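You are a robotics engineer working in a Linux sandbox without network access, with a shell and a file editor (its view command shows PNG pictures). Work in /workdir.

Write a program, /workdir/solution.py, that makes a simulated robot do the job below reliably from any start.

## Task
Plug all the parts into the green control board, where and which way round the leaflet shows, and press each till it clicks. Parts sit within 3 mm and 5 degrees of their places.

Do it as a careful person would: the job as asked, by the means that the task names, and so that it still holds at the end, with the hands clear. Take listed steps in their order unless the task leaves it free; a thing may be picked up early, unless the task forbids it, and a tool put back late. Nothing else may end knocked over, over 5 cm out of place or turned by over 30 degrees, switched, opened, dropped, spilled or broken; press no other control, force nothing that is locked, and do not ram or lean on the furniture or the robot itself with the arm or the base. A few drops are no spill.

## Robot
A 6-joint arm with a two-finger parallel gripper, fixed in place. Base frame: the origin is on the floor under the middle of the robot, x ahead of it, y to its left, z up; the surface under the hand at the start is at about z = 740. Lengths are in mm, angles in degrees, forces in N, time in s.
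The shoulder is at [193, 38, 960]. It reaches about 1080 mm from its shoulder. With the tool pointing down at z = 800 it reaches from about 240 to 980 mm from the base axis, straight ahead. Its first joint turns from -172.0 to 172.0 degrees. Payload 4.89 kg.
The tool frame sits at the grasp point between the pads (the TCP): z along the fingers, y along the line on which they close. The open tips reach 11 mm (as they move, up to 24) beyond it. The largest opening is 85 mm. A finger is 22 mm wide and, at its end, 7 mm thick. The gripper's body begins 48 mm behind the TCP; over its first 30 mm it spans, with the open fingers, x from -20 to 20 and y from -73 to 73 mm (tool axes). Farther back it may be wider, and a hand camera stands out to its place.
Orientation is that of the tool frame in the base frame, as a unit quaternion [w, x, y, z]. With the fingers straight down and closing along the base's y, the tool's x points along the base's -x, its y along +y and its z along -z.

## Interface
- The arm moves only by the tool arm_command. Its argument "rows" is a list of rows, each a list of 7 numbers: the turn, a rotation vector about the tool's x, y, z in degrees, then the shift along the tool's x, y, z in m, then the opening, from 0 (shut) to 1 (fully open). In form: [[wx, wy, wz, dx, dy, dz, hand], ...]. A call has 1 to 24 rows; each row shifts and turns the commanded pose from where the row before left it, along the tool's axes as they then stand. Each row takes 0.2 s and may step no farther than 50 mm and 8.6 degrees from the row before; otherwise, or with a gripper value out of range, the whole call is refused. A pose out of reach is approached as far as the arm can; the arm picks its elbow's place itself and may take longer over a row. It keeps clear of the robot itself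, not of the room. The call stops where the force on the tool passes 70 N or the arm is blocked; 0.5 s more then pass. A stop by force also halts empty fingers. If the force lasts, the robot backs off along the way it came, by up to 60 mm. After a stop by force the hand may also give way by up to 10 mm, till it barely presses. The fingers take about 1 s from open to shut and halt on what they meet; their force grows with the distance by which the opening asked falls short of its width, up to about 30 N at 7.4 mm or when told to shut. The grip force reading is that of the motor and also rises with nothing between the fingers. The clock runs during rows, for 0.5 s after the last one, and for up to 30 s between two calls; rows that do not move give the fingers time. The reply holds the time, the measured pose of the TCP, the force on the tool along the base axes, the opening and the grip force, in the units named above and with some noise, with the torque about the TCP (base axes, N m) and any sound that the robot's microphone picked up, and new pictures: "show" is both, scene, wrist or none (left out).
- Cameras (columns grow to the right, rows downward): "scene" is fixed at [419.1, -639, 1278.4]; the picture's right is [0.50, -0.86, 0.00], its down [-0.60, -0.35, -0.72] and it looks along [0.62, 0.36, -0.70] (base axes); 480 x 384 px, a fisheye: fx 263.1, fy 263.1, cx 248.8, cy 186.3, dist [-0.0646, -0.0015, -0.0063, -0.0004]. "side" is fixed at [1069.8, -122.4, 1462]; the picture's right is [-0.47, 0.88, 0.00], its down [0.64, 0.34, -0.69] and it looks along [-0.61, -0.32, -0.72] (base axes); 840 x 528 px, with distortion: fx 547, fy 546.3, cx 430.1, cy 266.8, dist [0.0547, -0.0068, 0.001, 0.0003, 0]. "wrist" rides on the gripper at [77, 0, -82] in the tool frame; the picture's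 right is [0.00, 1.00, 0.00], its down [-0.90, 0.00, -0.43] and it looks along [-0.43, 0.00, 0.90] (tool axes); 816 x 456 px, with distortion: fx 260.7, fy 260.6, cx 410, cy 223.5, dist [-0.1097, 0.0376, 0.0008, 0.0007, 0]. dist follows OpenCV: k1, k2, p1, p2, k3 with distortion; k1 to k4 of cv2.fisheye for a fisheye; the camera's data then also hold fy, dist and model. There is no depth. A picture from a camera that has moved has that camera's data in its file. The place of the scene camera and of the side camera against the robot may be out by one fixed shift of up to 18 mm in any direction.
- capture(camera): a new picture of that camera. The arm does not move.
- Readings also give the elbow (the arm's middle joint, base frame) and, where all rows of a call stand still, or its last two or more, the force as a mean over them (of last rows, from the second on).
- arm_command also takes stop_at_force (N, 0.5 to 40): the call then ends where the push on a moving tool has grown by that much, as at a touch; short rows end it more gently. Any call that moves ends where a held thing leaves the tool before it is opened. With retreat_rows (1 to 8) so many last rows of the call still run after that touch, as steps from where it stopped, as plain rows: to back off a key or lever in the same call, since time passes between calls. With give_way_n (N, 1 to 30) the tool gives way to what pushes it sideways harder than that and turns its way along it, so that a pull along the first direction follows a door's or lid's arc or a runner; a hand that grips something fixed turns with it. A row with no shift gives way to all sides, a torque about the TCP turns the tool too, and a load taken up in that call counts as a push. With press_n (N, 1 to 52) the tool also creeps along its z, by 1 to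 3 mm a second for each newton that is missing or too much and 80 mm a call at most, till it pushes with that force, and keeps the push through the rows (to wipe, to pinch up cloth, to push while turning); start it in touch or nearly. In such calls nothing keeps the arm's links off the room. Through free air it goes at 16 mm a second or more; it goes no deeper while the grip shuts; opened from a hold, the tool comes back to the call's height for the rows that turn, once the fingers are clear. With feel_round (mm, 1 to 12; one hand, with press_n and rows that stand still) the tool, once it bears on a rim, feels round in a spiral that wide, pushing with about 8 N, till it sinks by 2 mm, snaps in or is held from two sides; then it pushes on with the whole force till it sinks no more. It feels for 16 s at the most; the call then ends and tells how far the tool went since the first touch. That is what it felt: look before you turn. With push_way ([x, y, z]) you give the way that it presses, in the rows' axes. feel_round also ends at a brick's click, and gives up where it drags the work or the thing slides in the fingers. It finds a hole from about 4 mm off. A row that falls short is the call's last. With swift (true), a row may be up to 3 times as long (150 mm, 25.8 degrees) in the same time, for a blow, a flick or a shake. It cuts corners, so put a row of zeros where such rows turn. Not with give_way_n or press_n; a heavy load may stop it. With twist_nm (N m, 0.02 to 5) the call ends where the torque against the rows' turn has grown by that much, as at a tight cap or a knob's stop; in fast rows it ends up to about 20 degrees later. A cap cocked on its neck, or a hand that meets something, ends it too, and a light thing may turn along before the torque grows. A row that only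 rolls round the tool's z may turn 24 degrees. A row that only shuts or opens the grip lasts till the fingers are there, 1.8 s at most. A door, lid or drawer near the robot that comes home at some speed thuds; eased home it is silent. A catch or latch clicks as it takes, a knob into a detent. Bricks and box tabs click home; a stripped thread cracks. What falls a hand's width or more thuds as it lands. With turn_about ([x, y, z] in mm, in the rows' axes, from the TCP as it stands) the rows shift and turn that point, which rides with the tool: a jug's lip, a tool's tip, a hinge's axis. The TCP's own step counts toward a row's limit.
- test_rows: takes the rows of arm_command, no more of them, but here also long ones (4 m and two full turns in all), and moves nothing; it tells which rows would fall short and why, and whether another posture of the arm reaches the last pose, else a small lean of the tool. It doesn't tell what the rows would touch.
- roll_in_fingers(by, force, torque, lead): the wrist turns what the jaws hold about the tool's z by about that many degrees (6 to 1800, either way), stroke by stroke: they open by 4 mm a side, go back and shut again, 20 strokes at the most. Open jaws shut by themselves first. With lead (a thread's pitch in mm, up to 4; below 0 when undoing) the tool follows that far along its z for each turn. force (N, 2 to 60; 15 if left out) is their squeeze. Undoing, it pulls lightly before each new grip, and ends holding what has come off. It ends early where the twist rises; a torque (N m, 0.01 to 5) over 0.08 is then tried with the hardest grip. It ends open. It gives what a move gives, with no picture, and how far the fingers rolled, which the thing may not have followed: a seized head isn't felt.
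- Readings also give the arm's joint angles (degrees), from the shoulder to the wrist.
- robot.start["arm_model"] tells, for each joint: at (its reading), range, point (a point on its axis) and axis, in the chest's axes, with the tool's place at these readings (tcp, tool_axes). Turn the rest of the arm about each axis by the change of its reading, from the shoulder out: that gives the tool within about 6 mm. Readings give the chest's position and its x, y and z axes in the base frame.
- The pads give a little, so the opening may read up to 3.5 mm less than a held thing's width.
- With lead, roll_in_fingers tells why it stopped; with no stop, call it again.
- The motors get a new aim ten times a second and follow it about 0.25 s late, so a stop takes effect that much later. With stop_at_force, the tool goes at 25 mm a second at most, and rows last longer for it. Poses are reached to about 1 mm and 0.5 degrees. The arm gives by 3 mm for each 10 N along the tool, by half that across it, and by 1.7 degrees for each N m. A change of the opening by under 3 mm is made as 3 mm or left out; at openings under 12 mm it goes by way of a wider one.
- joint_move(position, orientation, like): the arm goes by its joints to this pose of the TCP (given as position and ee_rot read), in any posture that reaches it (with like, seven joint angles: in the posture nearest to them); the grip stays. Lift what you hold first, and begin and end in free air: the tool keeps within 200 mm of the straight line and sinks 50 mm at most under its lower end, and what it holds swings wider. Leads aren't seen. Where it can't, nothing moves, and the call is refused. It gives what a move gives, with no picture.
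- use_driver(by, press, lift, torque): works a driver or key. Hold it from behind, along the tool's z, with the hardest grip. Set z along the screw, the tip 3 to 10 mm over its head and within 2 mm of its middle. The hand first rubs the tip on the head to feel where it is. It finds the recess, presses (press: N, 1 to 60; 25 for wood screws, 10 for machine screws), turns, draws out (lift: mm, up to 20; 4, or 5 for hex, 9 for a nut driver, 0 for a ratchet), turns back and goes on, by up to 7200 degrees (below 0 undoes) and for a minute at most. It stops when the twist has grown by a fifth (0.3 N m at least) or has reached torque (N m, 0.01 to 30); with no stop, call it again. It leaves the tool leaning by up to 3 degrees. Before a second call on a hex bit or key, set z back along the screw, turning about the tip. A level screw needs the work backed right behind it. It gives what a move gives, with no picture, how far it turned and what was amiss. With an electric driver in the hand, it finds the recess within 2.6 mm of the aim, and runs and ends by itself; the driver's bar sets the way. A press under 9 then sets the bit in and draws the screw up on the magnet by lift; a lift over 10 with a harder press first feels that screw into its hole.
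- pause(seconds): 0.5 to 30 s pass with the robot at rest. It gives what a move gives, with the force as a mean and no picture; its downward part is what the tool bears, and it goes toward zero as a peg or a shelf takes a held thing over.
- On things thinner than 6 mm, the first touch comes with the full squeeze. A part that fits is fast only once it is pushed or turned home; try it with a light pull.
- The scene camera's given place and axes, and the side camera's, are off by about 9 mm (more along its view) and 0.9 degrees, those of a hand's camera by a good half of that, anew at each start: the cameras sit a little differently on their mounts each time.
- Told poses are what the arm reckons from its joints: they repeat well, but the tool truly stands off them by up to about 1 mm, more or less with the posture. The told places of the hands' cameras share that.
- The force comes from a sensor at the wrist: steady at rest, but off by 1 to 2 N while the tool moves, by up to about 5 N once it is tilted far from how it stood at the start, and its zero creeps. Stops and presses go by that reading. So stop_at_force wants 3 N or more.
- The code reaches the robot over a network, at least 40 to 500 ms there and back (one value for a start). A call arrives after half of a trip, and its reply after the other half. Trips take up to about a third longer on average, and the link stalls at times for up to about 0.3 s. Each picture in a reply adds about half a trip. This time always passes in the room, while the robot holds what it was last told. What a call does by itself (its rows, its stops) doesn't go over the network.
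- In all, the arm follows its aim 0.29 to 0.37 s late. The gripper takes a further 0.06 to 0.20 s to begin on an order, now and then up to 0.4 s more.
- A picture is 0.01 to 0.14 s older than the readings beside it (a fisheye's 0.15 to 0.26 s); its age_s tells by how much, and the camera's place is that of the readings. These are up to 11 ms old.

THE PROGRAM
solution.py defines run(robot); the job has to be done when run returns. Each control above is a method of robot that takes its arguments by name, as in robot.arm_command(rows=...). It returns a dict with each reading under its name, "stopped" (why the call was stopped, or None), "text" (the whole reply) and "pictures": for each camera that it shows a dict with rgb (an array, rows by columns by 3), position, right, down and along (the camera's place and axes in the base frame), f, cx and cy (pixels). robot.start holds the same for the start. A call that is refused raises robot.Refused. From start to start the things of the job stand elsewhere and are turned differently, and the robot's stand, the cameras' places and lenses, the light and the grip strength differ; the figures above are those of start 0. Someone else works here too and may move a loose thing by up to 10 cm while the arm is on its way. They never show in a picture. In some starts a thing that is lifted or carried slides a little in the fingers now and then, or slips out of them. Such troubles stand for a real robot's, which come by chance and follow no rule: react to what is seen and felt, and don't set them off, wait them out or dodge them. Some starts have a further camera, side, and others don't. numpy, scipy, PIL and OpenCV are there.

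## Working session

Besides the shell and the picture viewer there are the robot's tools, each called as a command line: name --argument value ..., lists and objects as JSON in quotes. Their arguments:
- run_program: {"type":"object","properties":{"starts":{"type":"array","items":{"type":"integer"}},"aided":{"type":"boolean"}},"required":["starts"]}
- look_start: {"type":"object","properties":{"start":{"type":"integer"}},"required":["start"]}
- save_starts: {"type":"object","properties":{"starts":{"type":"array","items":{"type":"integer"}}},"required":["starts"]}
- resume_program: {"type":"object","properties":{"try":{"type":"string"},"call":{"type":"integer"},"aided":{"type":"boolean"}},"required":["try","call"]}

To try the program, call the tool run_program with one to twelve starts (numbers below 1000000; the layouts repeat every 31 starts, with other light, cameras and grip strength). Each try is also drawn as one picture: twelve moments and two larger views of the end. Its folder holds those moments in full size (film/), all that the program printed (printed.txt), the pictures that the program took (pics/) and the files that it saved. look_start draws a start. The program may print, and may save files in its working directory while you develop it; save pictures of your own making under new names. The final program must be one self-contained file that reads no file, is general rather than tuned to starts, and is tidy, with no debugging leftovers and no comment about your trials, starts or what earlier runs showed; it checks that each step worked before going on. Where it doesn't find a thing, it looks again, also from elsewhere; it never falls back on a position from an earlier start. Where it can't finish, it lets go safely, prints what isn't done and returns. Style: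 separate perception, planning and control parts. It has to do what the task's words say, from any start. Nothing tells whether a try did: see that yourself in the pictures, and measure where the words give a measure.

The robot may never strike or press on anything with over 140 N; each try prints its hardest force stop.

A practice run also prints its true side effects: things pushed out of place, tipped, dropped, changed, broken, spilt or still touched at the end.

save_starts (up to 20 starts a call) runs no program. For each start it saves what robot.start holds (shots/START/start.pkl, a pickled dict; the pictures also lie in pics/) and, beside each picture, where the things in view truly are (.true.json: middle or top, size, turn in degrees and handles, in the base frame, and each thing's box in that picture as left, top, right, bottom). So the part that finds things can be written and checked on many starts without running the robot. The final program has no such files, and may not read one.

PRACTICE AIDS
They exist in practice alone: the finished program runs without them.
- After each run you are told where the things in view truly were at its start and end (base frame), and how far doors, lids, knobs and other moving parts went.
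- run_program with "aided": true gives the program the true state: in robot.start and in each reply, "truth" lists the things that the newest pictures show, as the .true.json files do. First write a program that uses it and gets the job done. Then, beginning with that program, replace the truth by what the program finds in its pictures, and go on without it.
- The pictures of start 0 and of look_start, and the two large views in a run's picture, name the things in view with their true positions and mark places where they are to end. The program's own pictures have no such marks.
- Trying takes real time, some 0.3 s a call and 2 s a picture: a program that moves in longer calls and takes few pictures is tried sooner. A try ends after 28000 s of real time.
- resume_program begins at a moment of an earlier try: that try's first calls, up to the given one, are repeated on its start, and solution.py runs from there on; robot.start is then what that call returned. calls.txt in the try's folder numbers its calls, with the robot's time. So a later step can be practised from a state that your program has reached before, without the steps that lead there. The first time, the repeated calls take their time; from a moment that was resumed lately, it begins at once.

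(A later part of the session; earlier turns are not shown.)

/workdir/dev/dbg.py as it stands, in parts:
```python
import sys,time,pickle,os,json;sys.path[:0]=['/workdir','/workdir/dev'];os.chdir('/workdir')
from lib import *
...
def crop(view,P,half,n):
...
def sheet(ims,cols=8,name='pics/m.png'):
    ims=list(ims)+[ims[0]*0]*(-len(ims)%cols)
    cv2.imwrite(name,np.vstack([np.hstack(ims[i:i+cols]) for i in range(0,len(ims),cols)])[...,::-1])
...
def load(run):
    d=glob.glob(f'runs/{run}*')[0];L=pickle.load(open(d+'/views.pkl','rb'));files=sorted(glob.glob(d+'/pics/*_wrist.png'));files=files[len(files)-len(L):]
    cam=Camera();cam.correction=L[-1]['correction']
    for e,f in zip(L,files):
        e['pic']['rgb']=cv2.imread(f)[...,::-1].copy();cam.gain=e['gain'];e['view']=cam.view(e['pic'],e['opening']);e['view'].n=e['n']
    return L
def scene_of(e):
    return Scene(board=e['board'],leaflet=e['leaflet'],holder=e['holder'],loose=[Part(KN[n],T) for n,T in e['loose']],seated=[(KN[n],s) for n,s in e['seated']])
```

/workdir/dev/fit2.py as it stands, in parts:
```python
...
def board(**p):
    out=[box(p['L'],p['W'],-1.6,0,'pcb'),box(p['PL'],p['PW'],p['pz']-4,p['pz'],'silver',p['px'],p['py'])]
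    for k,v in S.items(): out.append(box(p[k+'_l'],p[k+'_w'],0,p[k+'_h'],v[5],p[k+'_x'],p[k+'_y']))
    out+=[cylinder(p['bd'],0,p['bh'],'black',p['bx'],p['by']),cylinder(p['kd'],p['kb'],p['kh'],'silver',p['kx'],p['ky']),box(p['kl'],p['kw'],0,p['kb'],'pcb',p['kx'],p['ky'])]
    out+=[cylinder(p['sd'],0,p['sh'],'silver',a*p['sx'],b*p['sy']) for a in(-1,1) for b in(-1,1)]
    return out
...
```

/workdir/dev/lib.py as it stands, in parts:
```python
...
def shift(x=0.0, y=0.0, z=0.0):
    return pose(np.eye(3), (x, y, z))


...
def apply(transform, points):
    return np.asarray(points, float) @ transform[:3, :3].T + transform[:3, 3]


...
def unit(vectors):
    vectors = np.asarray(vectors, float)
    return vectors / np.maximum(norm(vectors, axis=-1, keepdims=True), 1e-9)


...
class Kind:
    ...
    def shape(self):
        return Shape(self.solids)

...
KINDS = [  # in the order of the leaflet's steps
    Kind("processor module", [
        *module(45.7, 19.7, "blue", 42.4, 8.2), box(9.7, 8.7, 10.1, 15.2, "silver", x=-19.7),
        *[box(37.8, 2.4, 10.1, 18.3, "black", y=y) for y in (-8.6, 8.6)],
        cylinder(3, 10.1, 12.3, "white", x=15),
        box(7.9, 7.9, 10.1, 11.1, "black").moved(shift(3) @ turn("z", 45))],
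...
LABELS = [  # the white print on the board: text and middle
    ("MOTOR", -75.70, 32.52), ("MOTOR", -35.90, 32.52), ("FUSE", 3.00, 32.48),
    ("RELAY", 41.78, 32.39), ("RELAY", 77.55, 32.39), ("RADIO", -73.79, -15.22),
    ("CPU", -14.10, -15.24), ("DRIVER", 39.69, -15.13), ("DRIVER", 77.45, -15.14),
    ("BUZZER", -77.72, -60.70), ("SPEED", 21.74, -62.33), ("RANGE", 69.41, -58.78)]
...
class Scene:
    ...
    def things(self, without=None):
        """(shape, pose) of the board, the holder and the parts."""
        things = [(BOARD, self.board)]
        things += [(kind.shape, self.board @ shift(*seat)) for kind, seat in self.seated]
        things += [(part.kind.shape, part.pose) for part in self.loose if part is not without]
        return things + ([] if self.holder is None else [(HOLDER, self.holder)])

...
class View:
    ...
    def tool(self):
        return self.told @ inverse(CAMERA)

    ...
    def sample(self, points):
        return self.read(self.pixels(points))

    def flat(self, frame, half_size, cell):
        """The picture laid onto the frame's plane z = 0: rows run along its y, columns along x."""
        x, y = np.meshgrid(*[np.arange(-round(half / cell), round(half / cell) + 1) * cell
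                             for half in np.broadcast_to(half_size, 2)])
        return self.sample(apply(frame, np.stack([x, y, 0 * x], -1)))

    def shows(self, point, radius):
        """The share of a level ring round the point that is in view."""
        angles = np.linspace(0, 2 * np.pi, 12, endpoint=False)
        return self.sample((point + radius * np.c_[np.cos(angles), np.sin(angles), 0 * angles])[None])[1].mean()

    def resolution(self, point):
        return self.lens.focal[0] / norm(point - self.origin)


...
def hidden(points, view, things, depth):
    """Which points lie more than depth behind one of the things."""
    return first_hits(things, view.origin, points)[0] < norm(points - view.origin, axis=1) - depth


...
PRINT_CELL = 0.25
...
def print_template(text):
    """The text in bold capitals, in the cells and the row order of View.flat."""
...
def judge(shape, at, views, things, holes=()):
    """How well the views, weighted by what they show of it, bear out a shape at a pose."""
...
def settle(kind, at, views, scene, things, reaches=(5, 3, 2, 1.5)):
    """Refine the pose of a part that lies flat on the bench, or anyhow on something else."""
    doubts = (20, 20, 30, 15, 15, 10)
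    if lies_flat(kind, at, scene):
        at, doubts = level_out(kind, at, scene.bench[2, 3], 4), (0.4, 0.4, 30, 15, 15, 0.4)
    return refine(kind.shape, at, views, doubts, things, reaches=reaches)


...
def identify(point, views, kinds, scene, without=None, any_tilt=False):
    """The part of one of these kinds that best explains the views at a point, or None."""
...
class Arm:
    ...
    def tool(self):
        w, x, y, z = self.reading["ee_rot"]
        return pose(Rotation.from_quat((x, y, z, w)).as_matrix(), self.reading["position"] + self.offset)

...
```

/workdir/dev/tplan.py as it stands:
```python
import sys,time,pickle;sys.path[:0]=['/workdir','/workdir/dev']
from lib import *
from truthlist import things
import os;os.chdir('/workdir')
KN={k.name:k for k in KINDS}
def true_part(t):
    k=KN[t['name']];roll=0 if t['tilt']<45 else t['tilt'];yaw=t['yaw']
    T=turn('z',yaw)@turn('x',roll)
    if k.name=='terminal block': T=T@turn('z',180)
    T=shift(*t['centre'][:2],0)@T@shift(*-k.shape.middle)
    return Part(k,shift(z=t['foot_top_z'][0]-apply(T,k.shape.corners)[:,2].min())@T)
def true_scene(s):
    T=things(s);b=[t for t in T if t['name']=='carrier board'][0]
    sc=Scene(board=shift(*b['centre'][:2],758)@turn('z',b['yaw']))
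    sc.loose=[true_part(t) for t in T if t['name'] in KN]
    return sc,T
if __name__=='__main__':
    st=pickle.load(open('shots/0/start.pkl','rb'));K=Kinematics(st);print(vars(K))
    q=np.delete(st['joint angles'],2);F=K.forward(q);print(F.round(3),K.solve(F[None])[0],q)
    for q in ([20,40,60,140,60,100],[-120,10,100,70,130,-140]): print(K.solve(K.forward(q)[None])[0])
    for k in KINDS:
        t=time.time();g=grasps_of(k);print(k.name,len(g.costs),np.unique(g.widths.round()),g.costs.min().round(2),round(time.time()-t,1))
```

```bash
cd /workdir && tail -12 /tmp/mem.log; cat > dev/pr.sh <<'EOF'
#!/bin/sh
# compact log
sed -e 's/; the commanded pose is now.*//' -e "s/{'press_n': /P/; s/'feel_round': /f/; s/stopped in row [0-9]*: //; s/it sank and bears again, or is held from two sides/sank/" $1 | cut -c1-170
EOF
chmod +x dev/pr.sh; dev/pr.sh runs/012_start0/printed.txt | sed -n '/== radio/,/== distance/p' | grep -v "confirm\|put lean"
```

```text
bash: line 102: setsid: command not found
== radio module call 135 t 329.3
  v43 plan radio module [ev 1614 c 0.73 o 0.71 q 0.52 h 0.0] [-0.  1. -0.] bench [29.7] [2.29] [4.76] lean 25.14
  v44 grip 30.00 [29.7] [-0.3, 0.4, 0.2] [-0.29  0.21  0.04  0.03  0.14  0.21]
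  v45 TRUE-held d(tool) [ 0.37 -0.16  1.49] tilt 91 vs 90.1 yaw -60.0 vs -59.5
  v45 in hand [-0.02 -2.12  0.02] [-0.   -0.09 -0.32] [ev 745 c 0.54 o 0.60 q 0.32 h 0.0]
  v46 TRUE-held d(tool) [-0.05 -0.57  1.17] tilt 1 vs 0.1 yaw 120.0 vs 120.2
  v46 in hand [ 0.01 -1.82 -0.12] [-0.05 -0.02 -0.27] [ev 1522 c 0.66 o 0.69 q 0.45 h 0.0]
  v48 plan radio module [ev 1264 c 0.54 o 0.64 q 0.34 h 0.0] [ 0. -0.  1.] socket [17.8] [0.42] [0.22] lean 0.05
  v49 grip 18.00 [17.8] [0.5, 0.2, 0.3] [-0.38 -0.33 -0.33 -0.42  0.24 -0.14]
  v50 TRUE-held d(tool) [0.39 0.12 0.57] tilt 0 vs 0.4 yaw 120.0 vs 120.6
  v50 in hand [-0.09  0.16  0.03] [-0.17  0.06  0.08] [ev 1060 c 0.58 o 0.60 q 0.35 h 0.0]
  v51 TRUE-held d(tool) [0.28 0.18 1.11] tilt 1 vs 0.5 yaw -173.0 vs -172.9
  v51 in hand [-0.02 -0.02  0.09] [-0.16  0.    0.1 ] [ev 551 c 0.51 o 0.62 q 0.31 h 0.0]
  v51 board [ 0.    0.    0.04 -0.47 -0.12 -0.27] 6
  v52 TRUE-held d(tool) [ 0.57 -0.05  1.24] tilt 0 vs 0.2 yaw -173.0 vs -172.9
   #190 t426.3 P36.0, f2.5} heard=snap went=[-0.7, 0.4, -1.4] F=[0.0, 0.6, 2.5] w=17.5 :: sank
  v52 pressed True [ 0.55  1.12  0.32 -0.19  0.16 -0.4 ] base [ 0.2  -0.14 -0.4 ]
  v53 TRUE-held d(tool) [0.14 0.87 0.22] tilt 0 vs 1.3 yaw -173.0 vs -172.7
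== relay call 195 t 432.2
  v57 plan relay [ev 1602 c 0.70 o 0.83 q 0.59 h 0.0] [-0.  1.  0.] socket [18.79] [1.35] [1.59] lean 34.97
  v58 grip 18.80 [18.79] [0.0, 0.9, 1.3] [ 0.21  0.23 -0.18 -0.71 -0.69 -0.32]
  v59 TRUE-held d(tool) [ 0.73  0.41 -0.07] tilt 90 vs 90.0 yaw -121.0 vs -121.1
  v59 in hand [ 0.   -0.71 -0.01] [-0.2  -0.   -0.21] [ev 49 c 0.05 o 0.42 q 0.02 h 0.0]
  v60 TRUE-held d(tool) [-0.48 -0.06 -0.49] tilt 1 vs 0.4 yaw 7.0 vs 7.1
  v60 in hand [-0.    0.92  0.  ] [-0.06 -0.    0.05] [ev 511 c 0.29 o 0.45 q 0.13 h 0.0]
  v60 board [0. 0. 0. 0. 0. 0.] 0
  v61 TRUE-held d(tool) [-1.15  0.22 -0.48] tilt 0 vs 0.2 yaw 7.0 vs 7.0
   #224 t500.0 P36.0, f2.5} heard=None went=[-1.1, 1.5, -0.8] F=[2.2, 4.6, 8.8] w=18.8 :: None
  v61 pressed False [-2.28 -0.41 -1.24 -1.3  -0.    0.24] base [-1.29 -0.16  0.24]
  v62 TRUE-held d(tool) [-0.93 -0.13 -0.79] tilt 1 vs 2.3 yaw 6.0 vs 5.8
   #226 t503.5 P45} heard=snap went=None F=[1.3, 6.8, 45.4] w=19.2 :: None
  v62 again True [-4.11 -0.61 -2.54 -1.24 -0.49 -2.46]
   #229 t507.8 {'stop_at_force': 4.0} heard=None went=None F=[1.8, 0.4, 3.7] w=23.5 :: the force on the tool changed by as much as was asked; the commanded pose now lies
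== relay call 230 t 508.9
relay: no grasp was found
== terminal block call 231 t 510.3
  v64 plan terminal block [ev 918 c 0.45 o 0.77 q 0.34 h 1.0] [-0. -1.  0.] socket [20.6] [2.46] [3.09] lean 64.99
  v65 grip 20.80 [20.6] [-0.4, 0.6, 1.9] [-0.07  0.07 -0.04  0.38 -0.01 -0.38]
  v66 TRUE-held d(tool) [-0.06 -0.69  0.76] tilt 90 vs 89.9 yaw -64.0 vs 116.1
  v66 in hand [-0.   -0.54  0.01] [-0.4   0.   -0.18] [ev 450 c 0.24 o 0.42 q 0.10 h 0.0]
  v67 TRUE-held d(tool) [ 0.13 -0.04  0.08] tilt 0 vs 0.2 yaw 7.0 vs -173.0
  v67 in hand [-0.   -0.74 -0.  ] [-0.59 -0.14 -0.24] [ev 563 c 0.28 o 0.92 q 0.26 h 0.0]
  v67 board [ 0.    0.   -0.59  1.29 -0.28 -0.71] 9
  v68 TRUE-held d(tool) [ 0.98 -0.07  0.32] tilt 0 vs 0.2 yaw 6.0 vs -173.9
   #259 t562.7 P36.0, f2.5} heard=snap went=[0.2, 1.1, -10.4] F=[-1.0, 3.5, 5.7] w=20.8 :: sank
  v68 pressed True [ 4.27  0.07 -0.29 -0.06  1.23 -3.06] base [ 0.2  -1.21 -3.06]
  v69 TRUE-held d(tool) [-0.53  0.47 -2.89] tilt 0 vs 4.2 yaw 6.0 vs -173.8
== terminal block call 264 t 569.3
  v71 plan terminal block [ev 1459 c 0.63 o 0.80 q 0.51 h 1.0] [-0. -1.  0.] bench [20.59] [1.6] [2.58] lean 24.98
  v72 grip 20.80 [20.59] [0.1, 0.5, -0.2] [-0.08 -0.27 -0.22 -0.38  0.48  0.39]
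  v73 TRUE-held d(tool) [ 0.96  0.23 -1.01] tilt 90 vs 89.9 yaw -13.0 vs 166.3
  v73 in hand [-0.   -0.02 -0.  ] [-0.12  0.   -0.09] [ev 19 c 0.07 o 0.45 q 0.03 h 0.0]
  v74 TRUE-held d(tool) [ 0.24 -0.91 -0.79] tilt 0 vs 0.2 yaw 120.0 vs -60.0
  v74 in hand [ 0.    0.3  -0.01] [-0.21  0.01 -0.12] [ev 212 c 0.18 o 0.86 q 0.16 h 0.0]
  v76 plan terminal block [ev 964 c 0.60 o 0.80 q 0.48 h 0.0] [ 0. -0.  1.] socket [12.7] [0.38] [0.19] lean 0.07
  v77 grip 12.80 [12.7] [0.5, 0.0, -0.1] [ 0.2   0.39  0.13 -0.06 -0.13  0.57]
  v78 TRUE-held d(tool) [0.68 0.29 0.24] tilt 0 vs 0.2 yaw 120.0 vs -59.9
  v78 in hand [ 0.   -0.63 -0.01] [-0.23 -0.01 -0.12] [ev 460 c 0.35 o 0.95 q 0.33 h 0.0]
  v79 TRUE-held d(tool) [ 0.48 -0.35  0.44] tilt 0 vs 0.2 yaw 6.0 vs -173.7
  v79 in hand [-0.01 -1.    0.  ] [-0.28  0.04 -0.02] [ev -147 c 0.47 o 0.76 q 0.36 h 0.0]
  v79 board [ 0.    0.   -0.06  0.17 -0.27  0.16] 3
  v80 TRUE-held d(tool) [ 0.74 -0.01  0.54] tilt 0 vs 0.2 yaw 6.0 vs -173.7
   #319 t665.8 P36.0, f2.5} heard=snap went=[0.0, 0.3, -5.9] F=[-2.5, 4.1, 4.1] w=12.8 :: sank
  v80 pressed True [-0.09  0.07 -0.18  0.2   0.11 -0.23] base [-0.19 -0.13 -0.23]
  v81 TRUE-held d(tool) [0.43 0.14 0.02] tilt 0 vs 0.1 yaw 6.0 vs -173.8
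== blade fuse call 324 t 672.4
  v83 plan blade fuse [ev 993 c 0.82 o 0.88 q 0.72 h 0.0] [-0.  1.  0.] socket [18.8] [5.44] [3.47] lean 54.99
  v84 grip 19.20 [18.8] [-0.4, 1.2, 2.6] [ 0.19 -0.09  0.08 -0.61  0.35  0.11]
  v85 TRUE-held d(tool) [-4.31 -0.6  -6.22] tilt 90 vs 90.0 yaw 94.0 vs -87.9
  v85 in hand [ 0.04  0.88 -0.09] [-0.41 -0.01 -0.43] [ev 673 c 0.60 o 0.53 q 0.32 h 0.0]
  v86 TRUE-held d(tool) [-3.59  0.32 -5.98] tilt 178 vs 0.1 yaw -174.0 vs 6.0
  v86 in hand [-0.01  0.56  0.04] [-0.2   0.03 -0.21] [ev 119 c 0.15 o 0.54 q 0.08 h 0.0]
  v86 board [ 0.    0.    0.09 -0.37 -0.08  0.39] 4
  v87 TRUE-held d(tool) [-3.44  0.47 -6.88] tilt 178 vs 0.6 yaw -173.0 vs 6.5
   #348 t734.6 P36.0, f2.5} heard=None went=[-1.6, 1.1, -1.1] F=[-2.9, -3.7, 10.4] w=18.8 :: None
  v87 pressed False [-0.11 -0.28 -1.18 -2.08  0.84 -2.63] base [-2.16  0.6  -2.63]
  v88 TRUE-held d(tool) [-4.21 -0.3  -6.82] tilt 180 vs 0.3 yaw -175.0 vs 5.3
   #350 t738.0 P45} heard=None went=None F=[-10.0, 1.5, 44.3] w=18.8 :: None
  v88 again False [-1.33 -0.17 -0.51 -1.51  0.91 -2.47]
   #353 t742.4 {'stop_at_force': 4.0} heard=None went=None F=[-0.5, -0.7, 1.8] w=22.8 :: the force on the tool changed by as much as was asked; the commanded pose now lie
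== display module call 354 t 743.6
  v90 plan display module [ev 3038 c 0.74 o 0.90 q 0.66 h 0.0] [ 0. -0.  1.] socket [39.6] [0.37] [0.23] lean 15.06
  v91 grip 40.00 [39.6] [0.0, 0.9, 0.5] [ 0.15  0.44  0.34 -0.   -0.63  0.17]
  v92 TRUE-held d(tool) [ 0.52 -0.26  1.58] tilt 0 vs 0.2 yaw 103.0 vs 102.6
  v92 in hand [-0.01  0.42  0.09] [ 0.31 -0.12  0.05] [ev 1836 c 0.45 o 0.86 q 0.39 h 0.0]
  v93 TRUE-held d(tool) [0.52 0.51 0.92] tilt 0 vs 0.3 yaw -174.0 vs -174.0
  v93 in hand [-0.1   0.62  0.11] [ 0.37 -0.02  0.01] [ev 769 c 0.44 o 0.88 q 0.39 h 0.0]
  v93 board [ 0.    0.   -0.15  0.16 -0.05  0.19] 5
  v94 TRUE-held d(tool) [-0.19  0.27  1.03] tilt 0 vs 0.2 yaw -173.0 vs -173.5
   #380 t794.0 P36.0, f2.5} heard=snap went=[-0.5, 0.1, -1.7] F=[-1.8, 3.4, 2.7] w=40.0 :: sank
  v94 pressed True [-0.16  0.59  0.4  -0.06  0.17 -1.25] base [ 0.08 -0.17 -1.25]
  v95 TRUE-held d(tool) [0.41 0.68 0.31] tilt 0 vs 0.6 yaw -173.0 vs -173.3
== buzzer call 385 t 801.0
  v97 plan buzzer [ev 881 c 0.82 o 0.88 q 0.72 h 0.0] [-0. -0.  1.] socket [18.72] [1.23] [0.61] lean 0.02
  v98 grip 18.80 [18.72] [0.3, 0.9, -0.2] [-0.25 -0.22 -0.16 -0.05 -0.19  0.02]
  v99 TRUE-held d(tool) [-0.62 -0.04  0.4 ] tilt 0 vs 0.3 yaw 80.0 vs 88.2
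  v99 in hand [-0.   1.6 -0. ] [ 0.33 -0.06  0.14] [ev 1319 c 0.85 o 0.55 q 0.47 h 0.0]
  v100 TRUE-held d(tool) [-0.37  0.23  1.41] tilt 0 vs 0.3 yaw -2.0 vs 6.4
  v100 in hand [-0.01 -0.87  0.02] [-0.38 -0.07 -0.11] [ev 455 c 0.82 o 0.78 q 0.64 h 0.0]
  v100 board [ 0.    0.    0.08  0.19  0.12 -0.8 ] 6
  v101 TRUE-held d(tool) [-0.22  0.19  1.46] tilt 0 vs 0.4 yaw -2.0 vs 6.4
   #413 t855.0 P36.0, f2.5} heard=snap went=[-0.9, 0.4, -9.1] F=[-1.3, 3.0, 3.2] w=18.5 :: sank
  v101 pressed True [-0.29 -0.46  0.83 -0.45  0.47 -7.27] base [-0.5   0.42 -7.27]
  v102 TRUE-held d(tool) [ 0.37 -0.21 -6.52] tilt 0 vs 0.6 yaw -2.0 vs 7.2
== distance sensor call 418 t 861.7
```

```bash
cd /workdir && cat > dev/v3.py <<'EOF'
import sys;sys.path.insert(0,'/workdir/dev')
from dbg import *
# run, list of (view indices, point, half)
ims=[];cache={}
for run,idx,P,half in eval(sys.argv[1]):
    if run not in cache: cache[run]=load(run)
    L=cache[run]
    for i in idx:
        e=L[i];v=e['view'];Q=P
        if P is None: Q=apply(v.tool@e['hold'][1],KN[e['hold'][0]].shape.middle)
        im=crop(v,Q,half,300)[0];cv2.putText(im,f'{run} v{i}',(3,12),0,.4,(255,255,0),1,cv2.LINE_AA);ims.append(im)
sheet(ims,6)
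EOF
python3 dev/v3.py "[('012_start0',[82,83,84],(481,-425,743),22),('012_start0',[85,86,87],None,22),('012_start0',[-1,-2,-3],(715,-557,768),42),('012_start0',[-1,-2,-3],(655,-562,770),22),('012_start8',[-1,-2,-3],(830,-533,768),42)]"; dev/pr.sh runs/012_start8/printed.txt | sed -n '/== blade/,/== display/p'
```

```text
== blade fuse call 323 t 615.9
  v78 plan blade fuse [ev 968 c 0.70 o 0.83 q 0.58 h 0.0] [ 0.  1. -0.] bench [18.8] [0.81] [0.62] lean 0.05
  v79 confirm [-0.06 -0.34 -0.02  0.17 -0.65 -0.52] [ev 784 c 0.57 o 0.90 q 0.51 h 0.0]
  v79 grip 0.00 [18.8] [-0.7, -0.2, 5.4] [-0.33 -0.05 -0.43 -0.24 -0.52 -2.51]
blade fuse: the fingers closed to 0.0 mm, not 18.8
== display module call 340 t 646.4
```

View /workdir/pics/m.png

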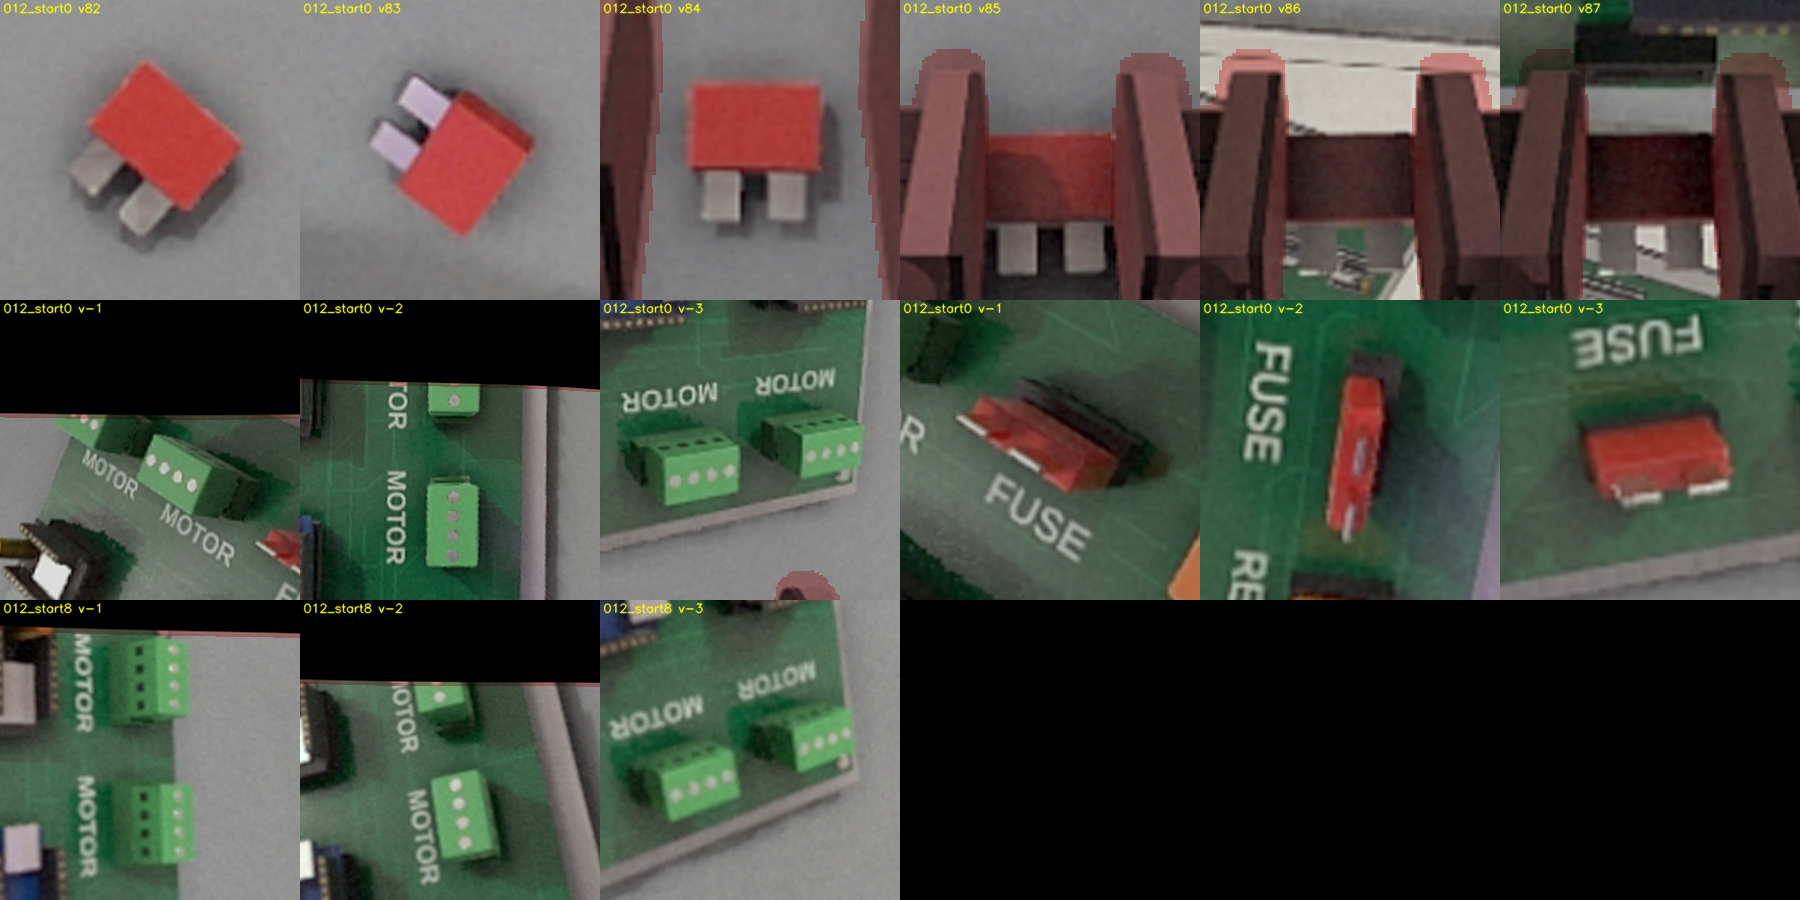

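```bash
cd /workdir && cat > dev/v4.py <<'EOF'
import sys;sys.path.insert(0,'/workdir/dev')
from dbg import *
ims=[]
for run in ['012_start0','012_start8']:
    L=load(run);c=[]
    for i,e in enumerate(L):
        v=e['view'];T=[]
        T+=[e['board']@shift(*s) for n,s in e['seated'] if n=='terminal block']
        T+=[t for n,t in e['loose'] if n=='terminal block' and t[2,2]>.9]
        if e['hold'] and e['hold'][0]=='terminal block': T.append(v.tool@e['hold'][1])
        for t in T:
            P=apply(t,(0,6.3,13));f=unit(v.origin-P)@t[:3,1]
            if v.shows(P,5)>.9 and f>.3: c.append((f*v.resolution(P),i,P))
    for w,i,P in sorted(c,key=lambda x:-x[0])[:6]:
        im=crop(L[i]['view'],P,22,300)[0];cv2.putText(im,f'{run} v{i}',(3,12),0,.4,(255,255,0),1,cv2.LINE_AA);ims.append(im)
sheet(ims,6)
EOF
python3 dev/v4.py; ls pics | head -50
```

```text
leaf0.png
leaf1.png
leaf10.png
leaf11.png
leaf12.png
leaf13.png
leaf14.png
leaf2.png
leaf3.png
leaf4.png
leaf5.png
leaf6.png
leaf7.png
leaf8.png
leaf9.png
m.png
m2.png
m3.png
mos_pcb.png
mos_top.png
```

View /workdir/pics/m.png

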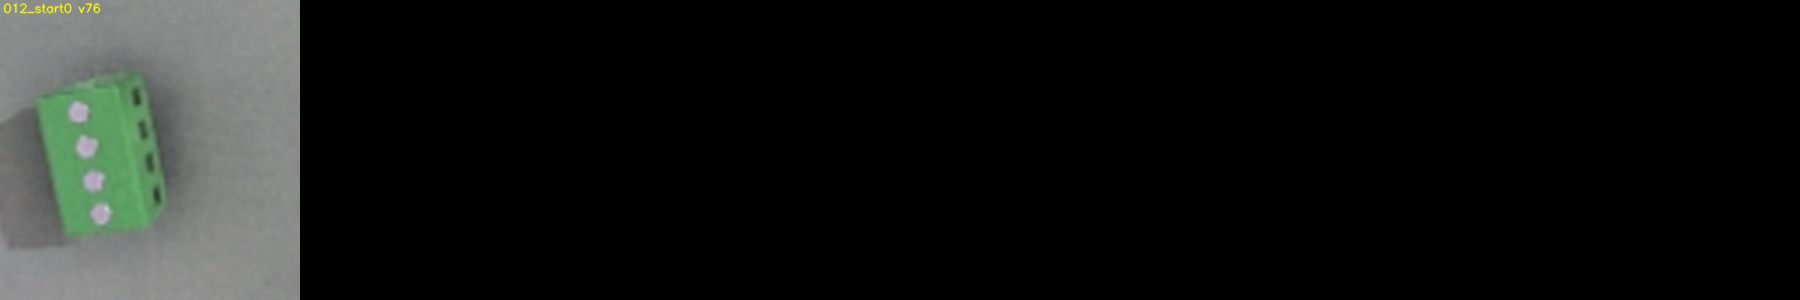

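```bash
cd /workdir && head -1 runs/012_start*/printed.txt; sed -n 328,341p runs/012_start8/calls.txt | cut -c1-260; python3 dev/v3.py "[('012_start8',[77,78,79,80,81],(579,-402,743),30),('012_start5',[-1,-2],(717,-344,749),50)]"; python3 - <<'EOF'
import sys;sys.path.insert(0,'/workdir/dev')
from dbg import *
L=load('012_start5');e=L[-1];sc=scene_of(e);V=[x['view'] for x in L[-2:]]
p=[p for p in sc.loose if p.kind is KINDS[0]][0];th=sc.things(p)
at=settle(p.kind,p.pose,V,sc,th);print(judge(p.kind.shape,at,V,th),identify(p.middle,V,[p.kind],sc,p).verdict)
EOF
```

```text
==> runs/012_start0/printed.txt <==
mount [-0.   -0.28 -0.29 -1.68  1.81  4.19] board [-172.95  655.78 -516.77  758.76] views 21 t 156.5

==> runs/012_start3/printed.txt <==
mount [ 0.09 -0.04  0.42 -3.83  0.99  4.26] board [-89.77 445.83 640.62 757.99] views 14 t 99.7

==> runs/012_start5/printed.txt <==
mount [ -0.31   0.01  -0.3   -6.74   3.35 -14.87] board [-179.24  690.22 -534.66  758.04] views 33 t 197.8

==> runs/012_start8/printed.txt <==
mount [ 0.25 -0.06 -0.24 -0.38  0.99 -7.64] board [ 175.63  777.39 -482.53  756.95] views 14 t 98.9
328 632.6 s arm_command
329 633.5 s arm_command
330 634.5 s arm_command
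331 635.4 s arm_command
332 636.3 s arm_command
333 637.2 s arm_command
334 639.8 s arm_command
335 640.6 s arm_command
336 641.6 s arm_command
337 642.5 s arm_command
338 644.0 s arm_command
339 645.1 s arm_command
340 646.4 s arm_command
341 649.2 s arm_command
Verdict(evidence=np.float64(773.3220099682084), colour=np.float64(0.37162652985399935), outline=np.float64(0.49447098585124777), holes=np.float64(0.0)) Verdict(evidence=np.float64(785.1498179995575), colour=np.float64(0.38295108909780673), outline=np.float64(0.3308867535793302), holes=np.float64(0.0))
```

View /workdir/pics/m.png

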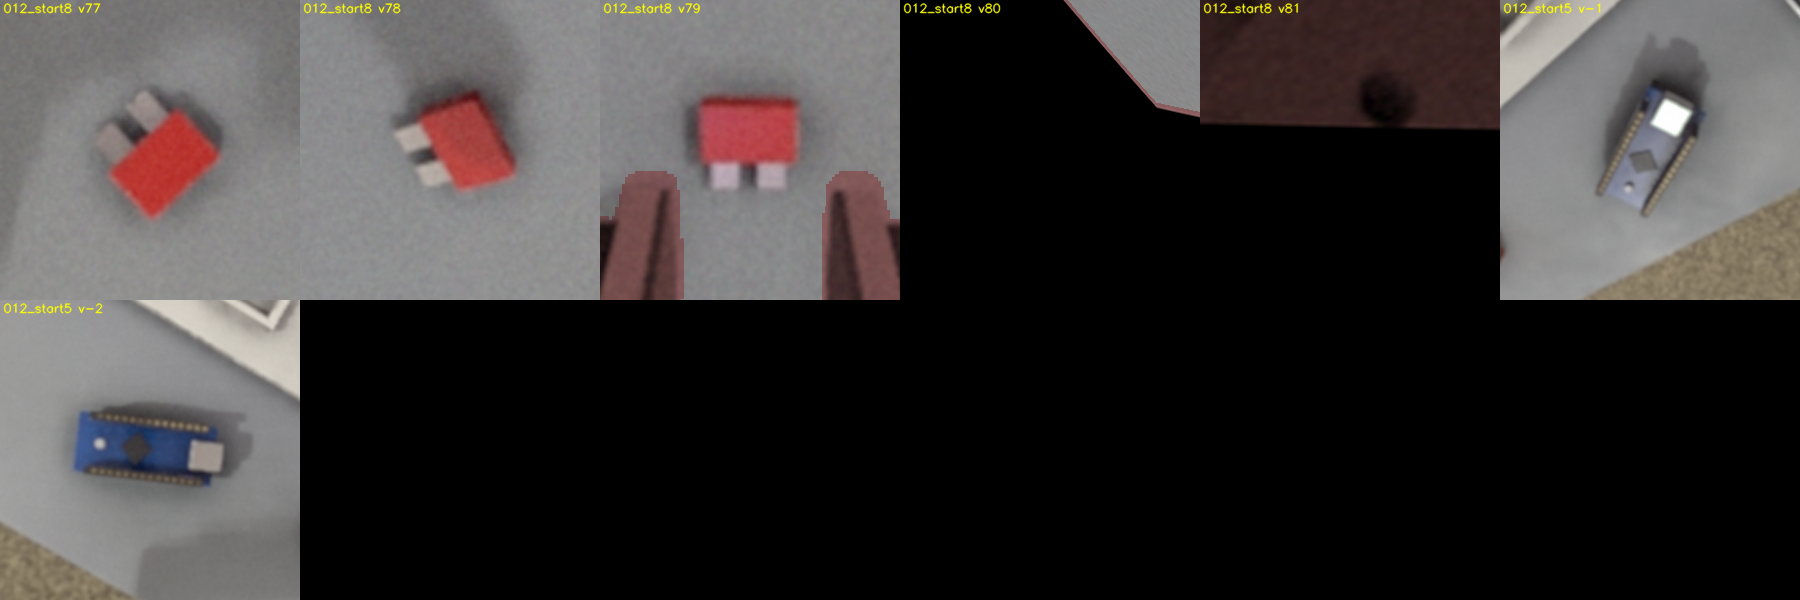

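```bash
cd /workdir && grep -h "board \[" runs/012_start*/printed.txt | grep -v mount | awk '{print $1,$NF}' | tr '\n' ';'; python3 - <<'EOF'
import sys;sys.path.insert(0,'/workdir/dev')
from dbg import *
L=load('012_start0');sheet([((L[i]['view'].rgb.clip(0,255)/255)**.75*255).astype(np.uint8) for i in (60,107,67,86)],2)
EOF
```

```text
v25 7;v32 6;v39 3;v51 6;v60 0;v67 9;v79 3;v86 4;v93 5;v100 6;v107 0;v18 7;v25 9;v18 7;v25 9;v32 8;v46 2;v53 4;v60 4;v67 10;v74 0;v84 10;v94 3;
```

View /workdir/pics/m.png

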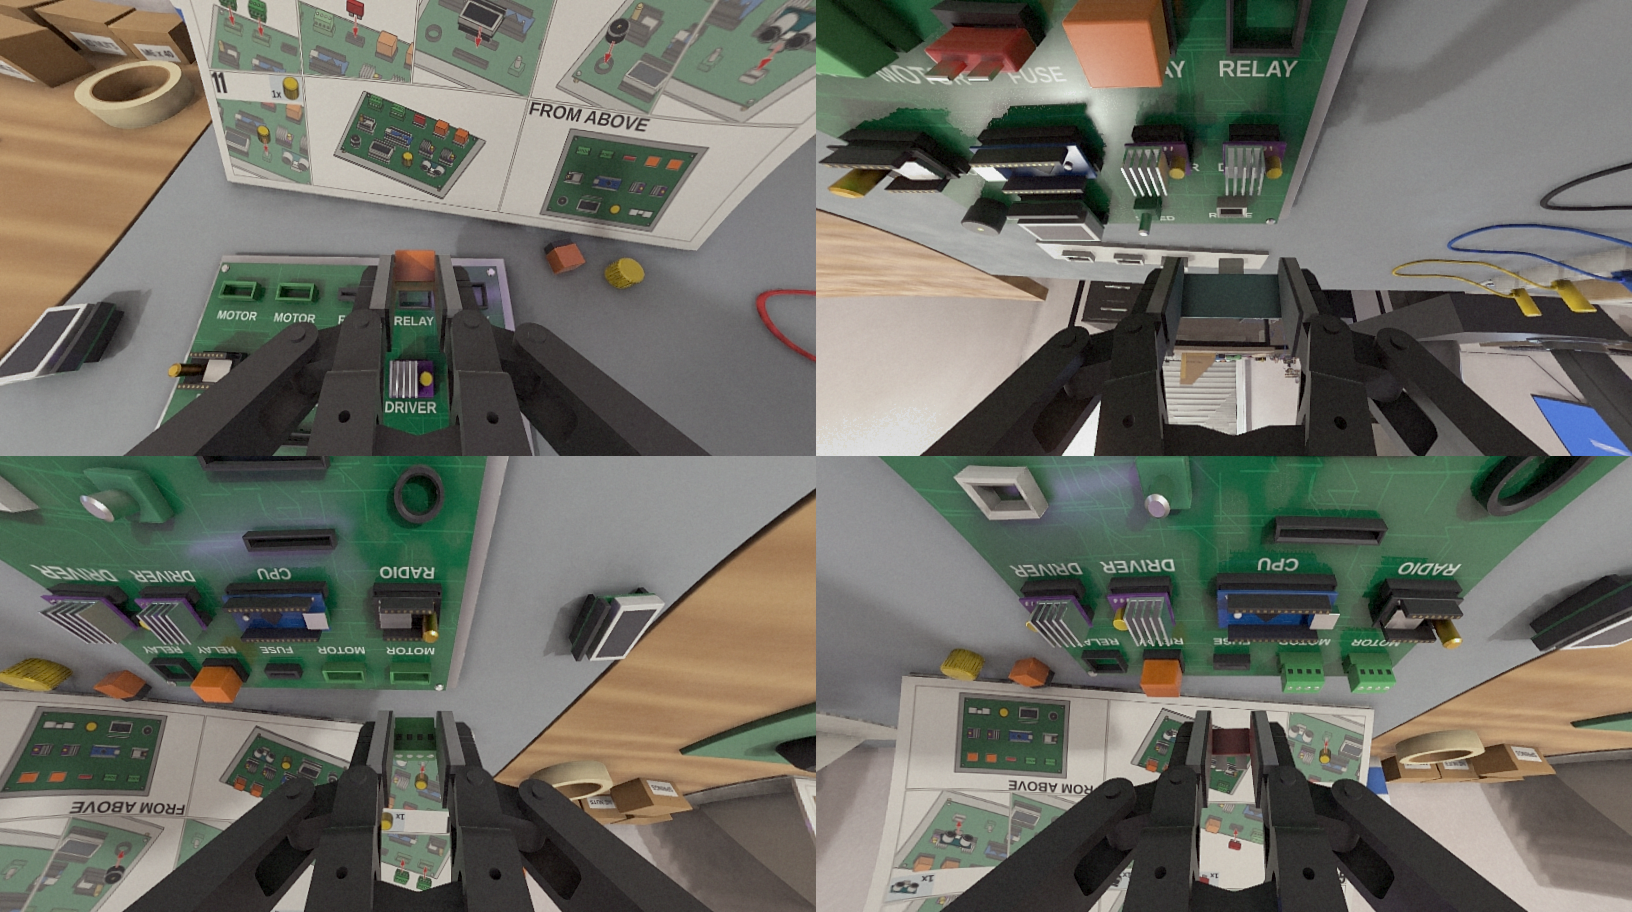

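```bash
cd /workdir && cat > dev/v5.py <<'EOF'
import sys;sys.path.insert(0,'/workdir/dev')
from dbg import *
ims=[]
for run,i in (('012_start0',60),('012_start0',107),('012_start8',74)):
    L=load(run);e=L[i];v=e['view'];sc=scene_of(e);th=sc.things()+[(KN[e['hold'][0]].shape,v.tool@e['hold'][1])]
    print(run,i)
    for text,x,y in LABELS:
        t=print_template(text);half=(np.array(t.shape[::-1])-1)/2*PRINT_CELL;fr=sc.board@shift(x,y)
        o=apply(fr,list(product(np.linspace(1.5-half[0],half[0]-1.5,7),(-2,2),[0])))
        seen=v.sample(o[None])[1].mean();hid=hidden(o,v,th,2).mean()
        p=v.flat(fr,half+4,PRINT_CELL)[0];s=cv2.matchTemplate(p[...,0].copy(),t,cv2.TM_CCOEFF_NORMED);_,m,_,w=cv2.minMaxLoc(s)
        if seen>.3: print('  ',text,round(v.resolution(fr[:3,3]),2),round(seen,2),round(hid,2),round(m,2),np.array(w)*.25-4)
EOF
python3 dev/v5.py
```

```text
012_start0 60
   MOTOR 1.25 1.0 0.0 0.92 [0.5  0.25]
   MOTOR 1.38 0.36 0.0 0.92 [0.25 0.25]
   RELAY 1.5 0.86 0.0 0.91 [0.   0.25]
012_start0 107
   MOTOR 1.84 1.0 0.14 0.41 [-0.75 -1.  ]
   FUSE 2.25 1.0 0.0 0.57 [-0.25 -0.75]
   RELAY 2.62 1.0 0.71 0.25 [-2.25 -3.75]
   RELAY 2.7 1.0 0.0 0.85 [ 0.25 -0.25]
   RADIO 1.37 1.0 0.86 0.01 [-4.    3.25]
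   CPU 1.73 1.0 1.0 0.4 [-3.25  2.  ]
   DRIVER 2.02 1.0 0.86 0.19 [-1.   -3.75]
   DRIVER 2.06 1.0 0.86 0.26 [ 3.   -3.75]
   BUZZER 1.19 1.0 0.93 0.23 [ 2.  -2.5]
   SPEED 1.53 1.0 0.36 0.19 [ 0.25 -1.25]
   RANGE 1.62 1.0 0.57 0.41 [ 0.5  -1.25]
012_start8 74
   MOTOR 1.4 0.79 0.0 0.88 [-0.75 -0.25]
   RELAY 1.2 1.0 0.0 0.82 [-0.25 -0.25]
```

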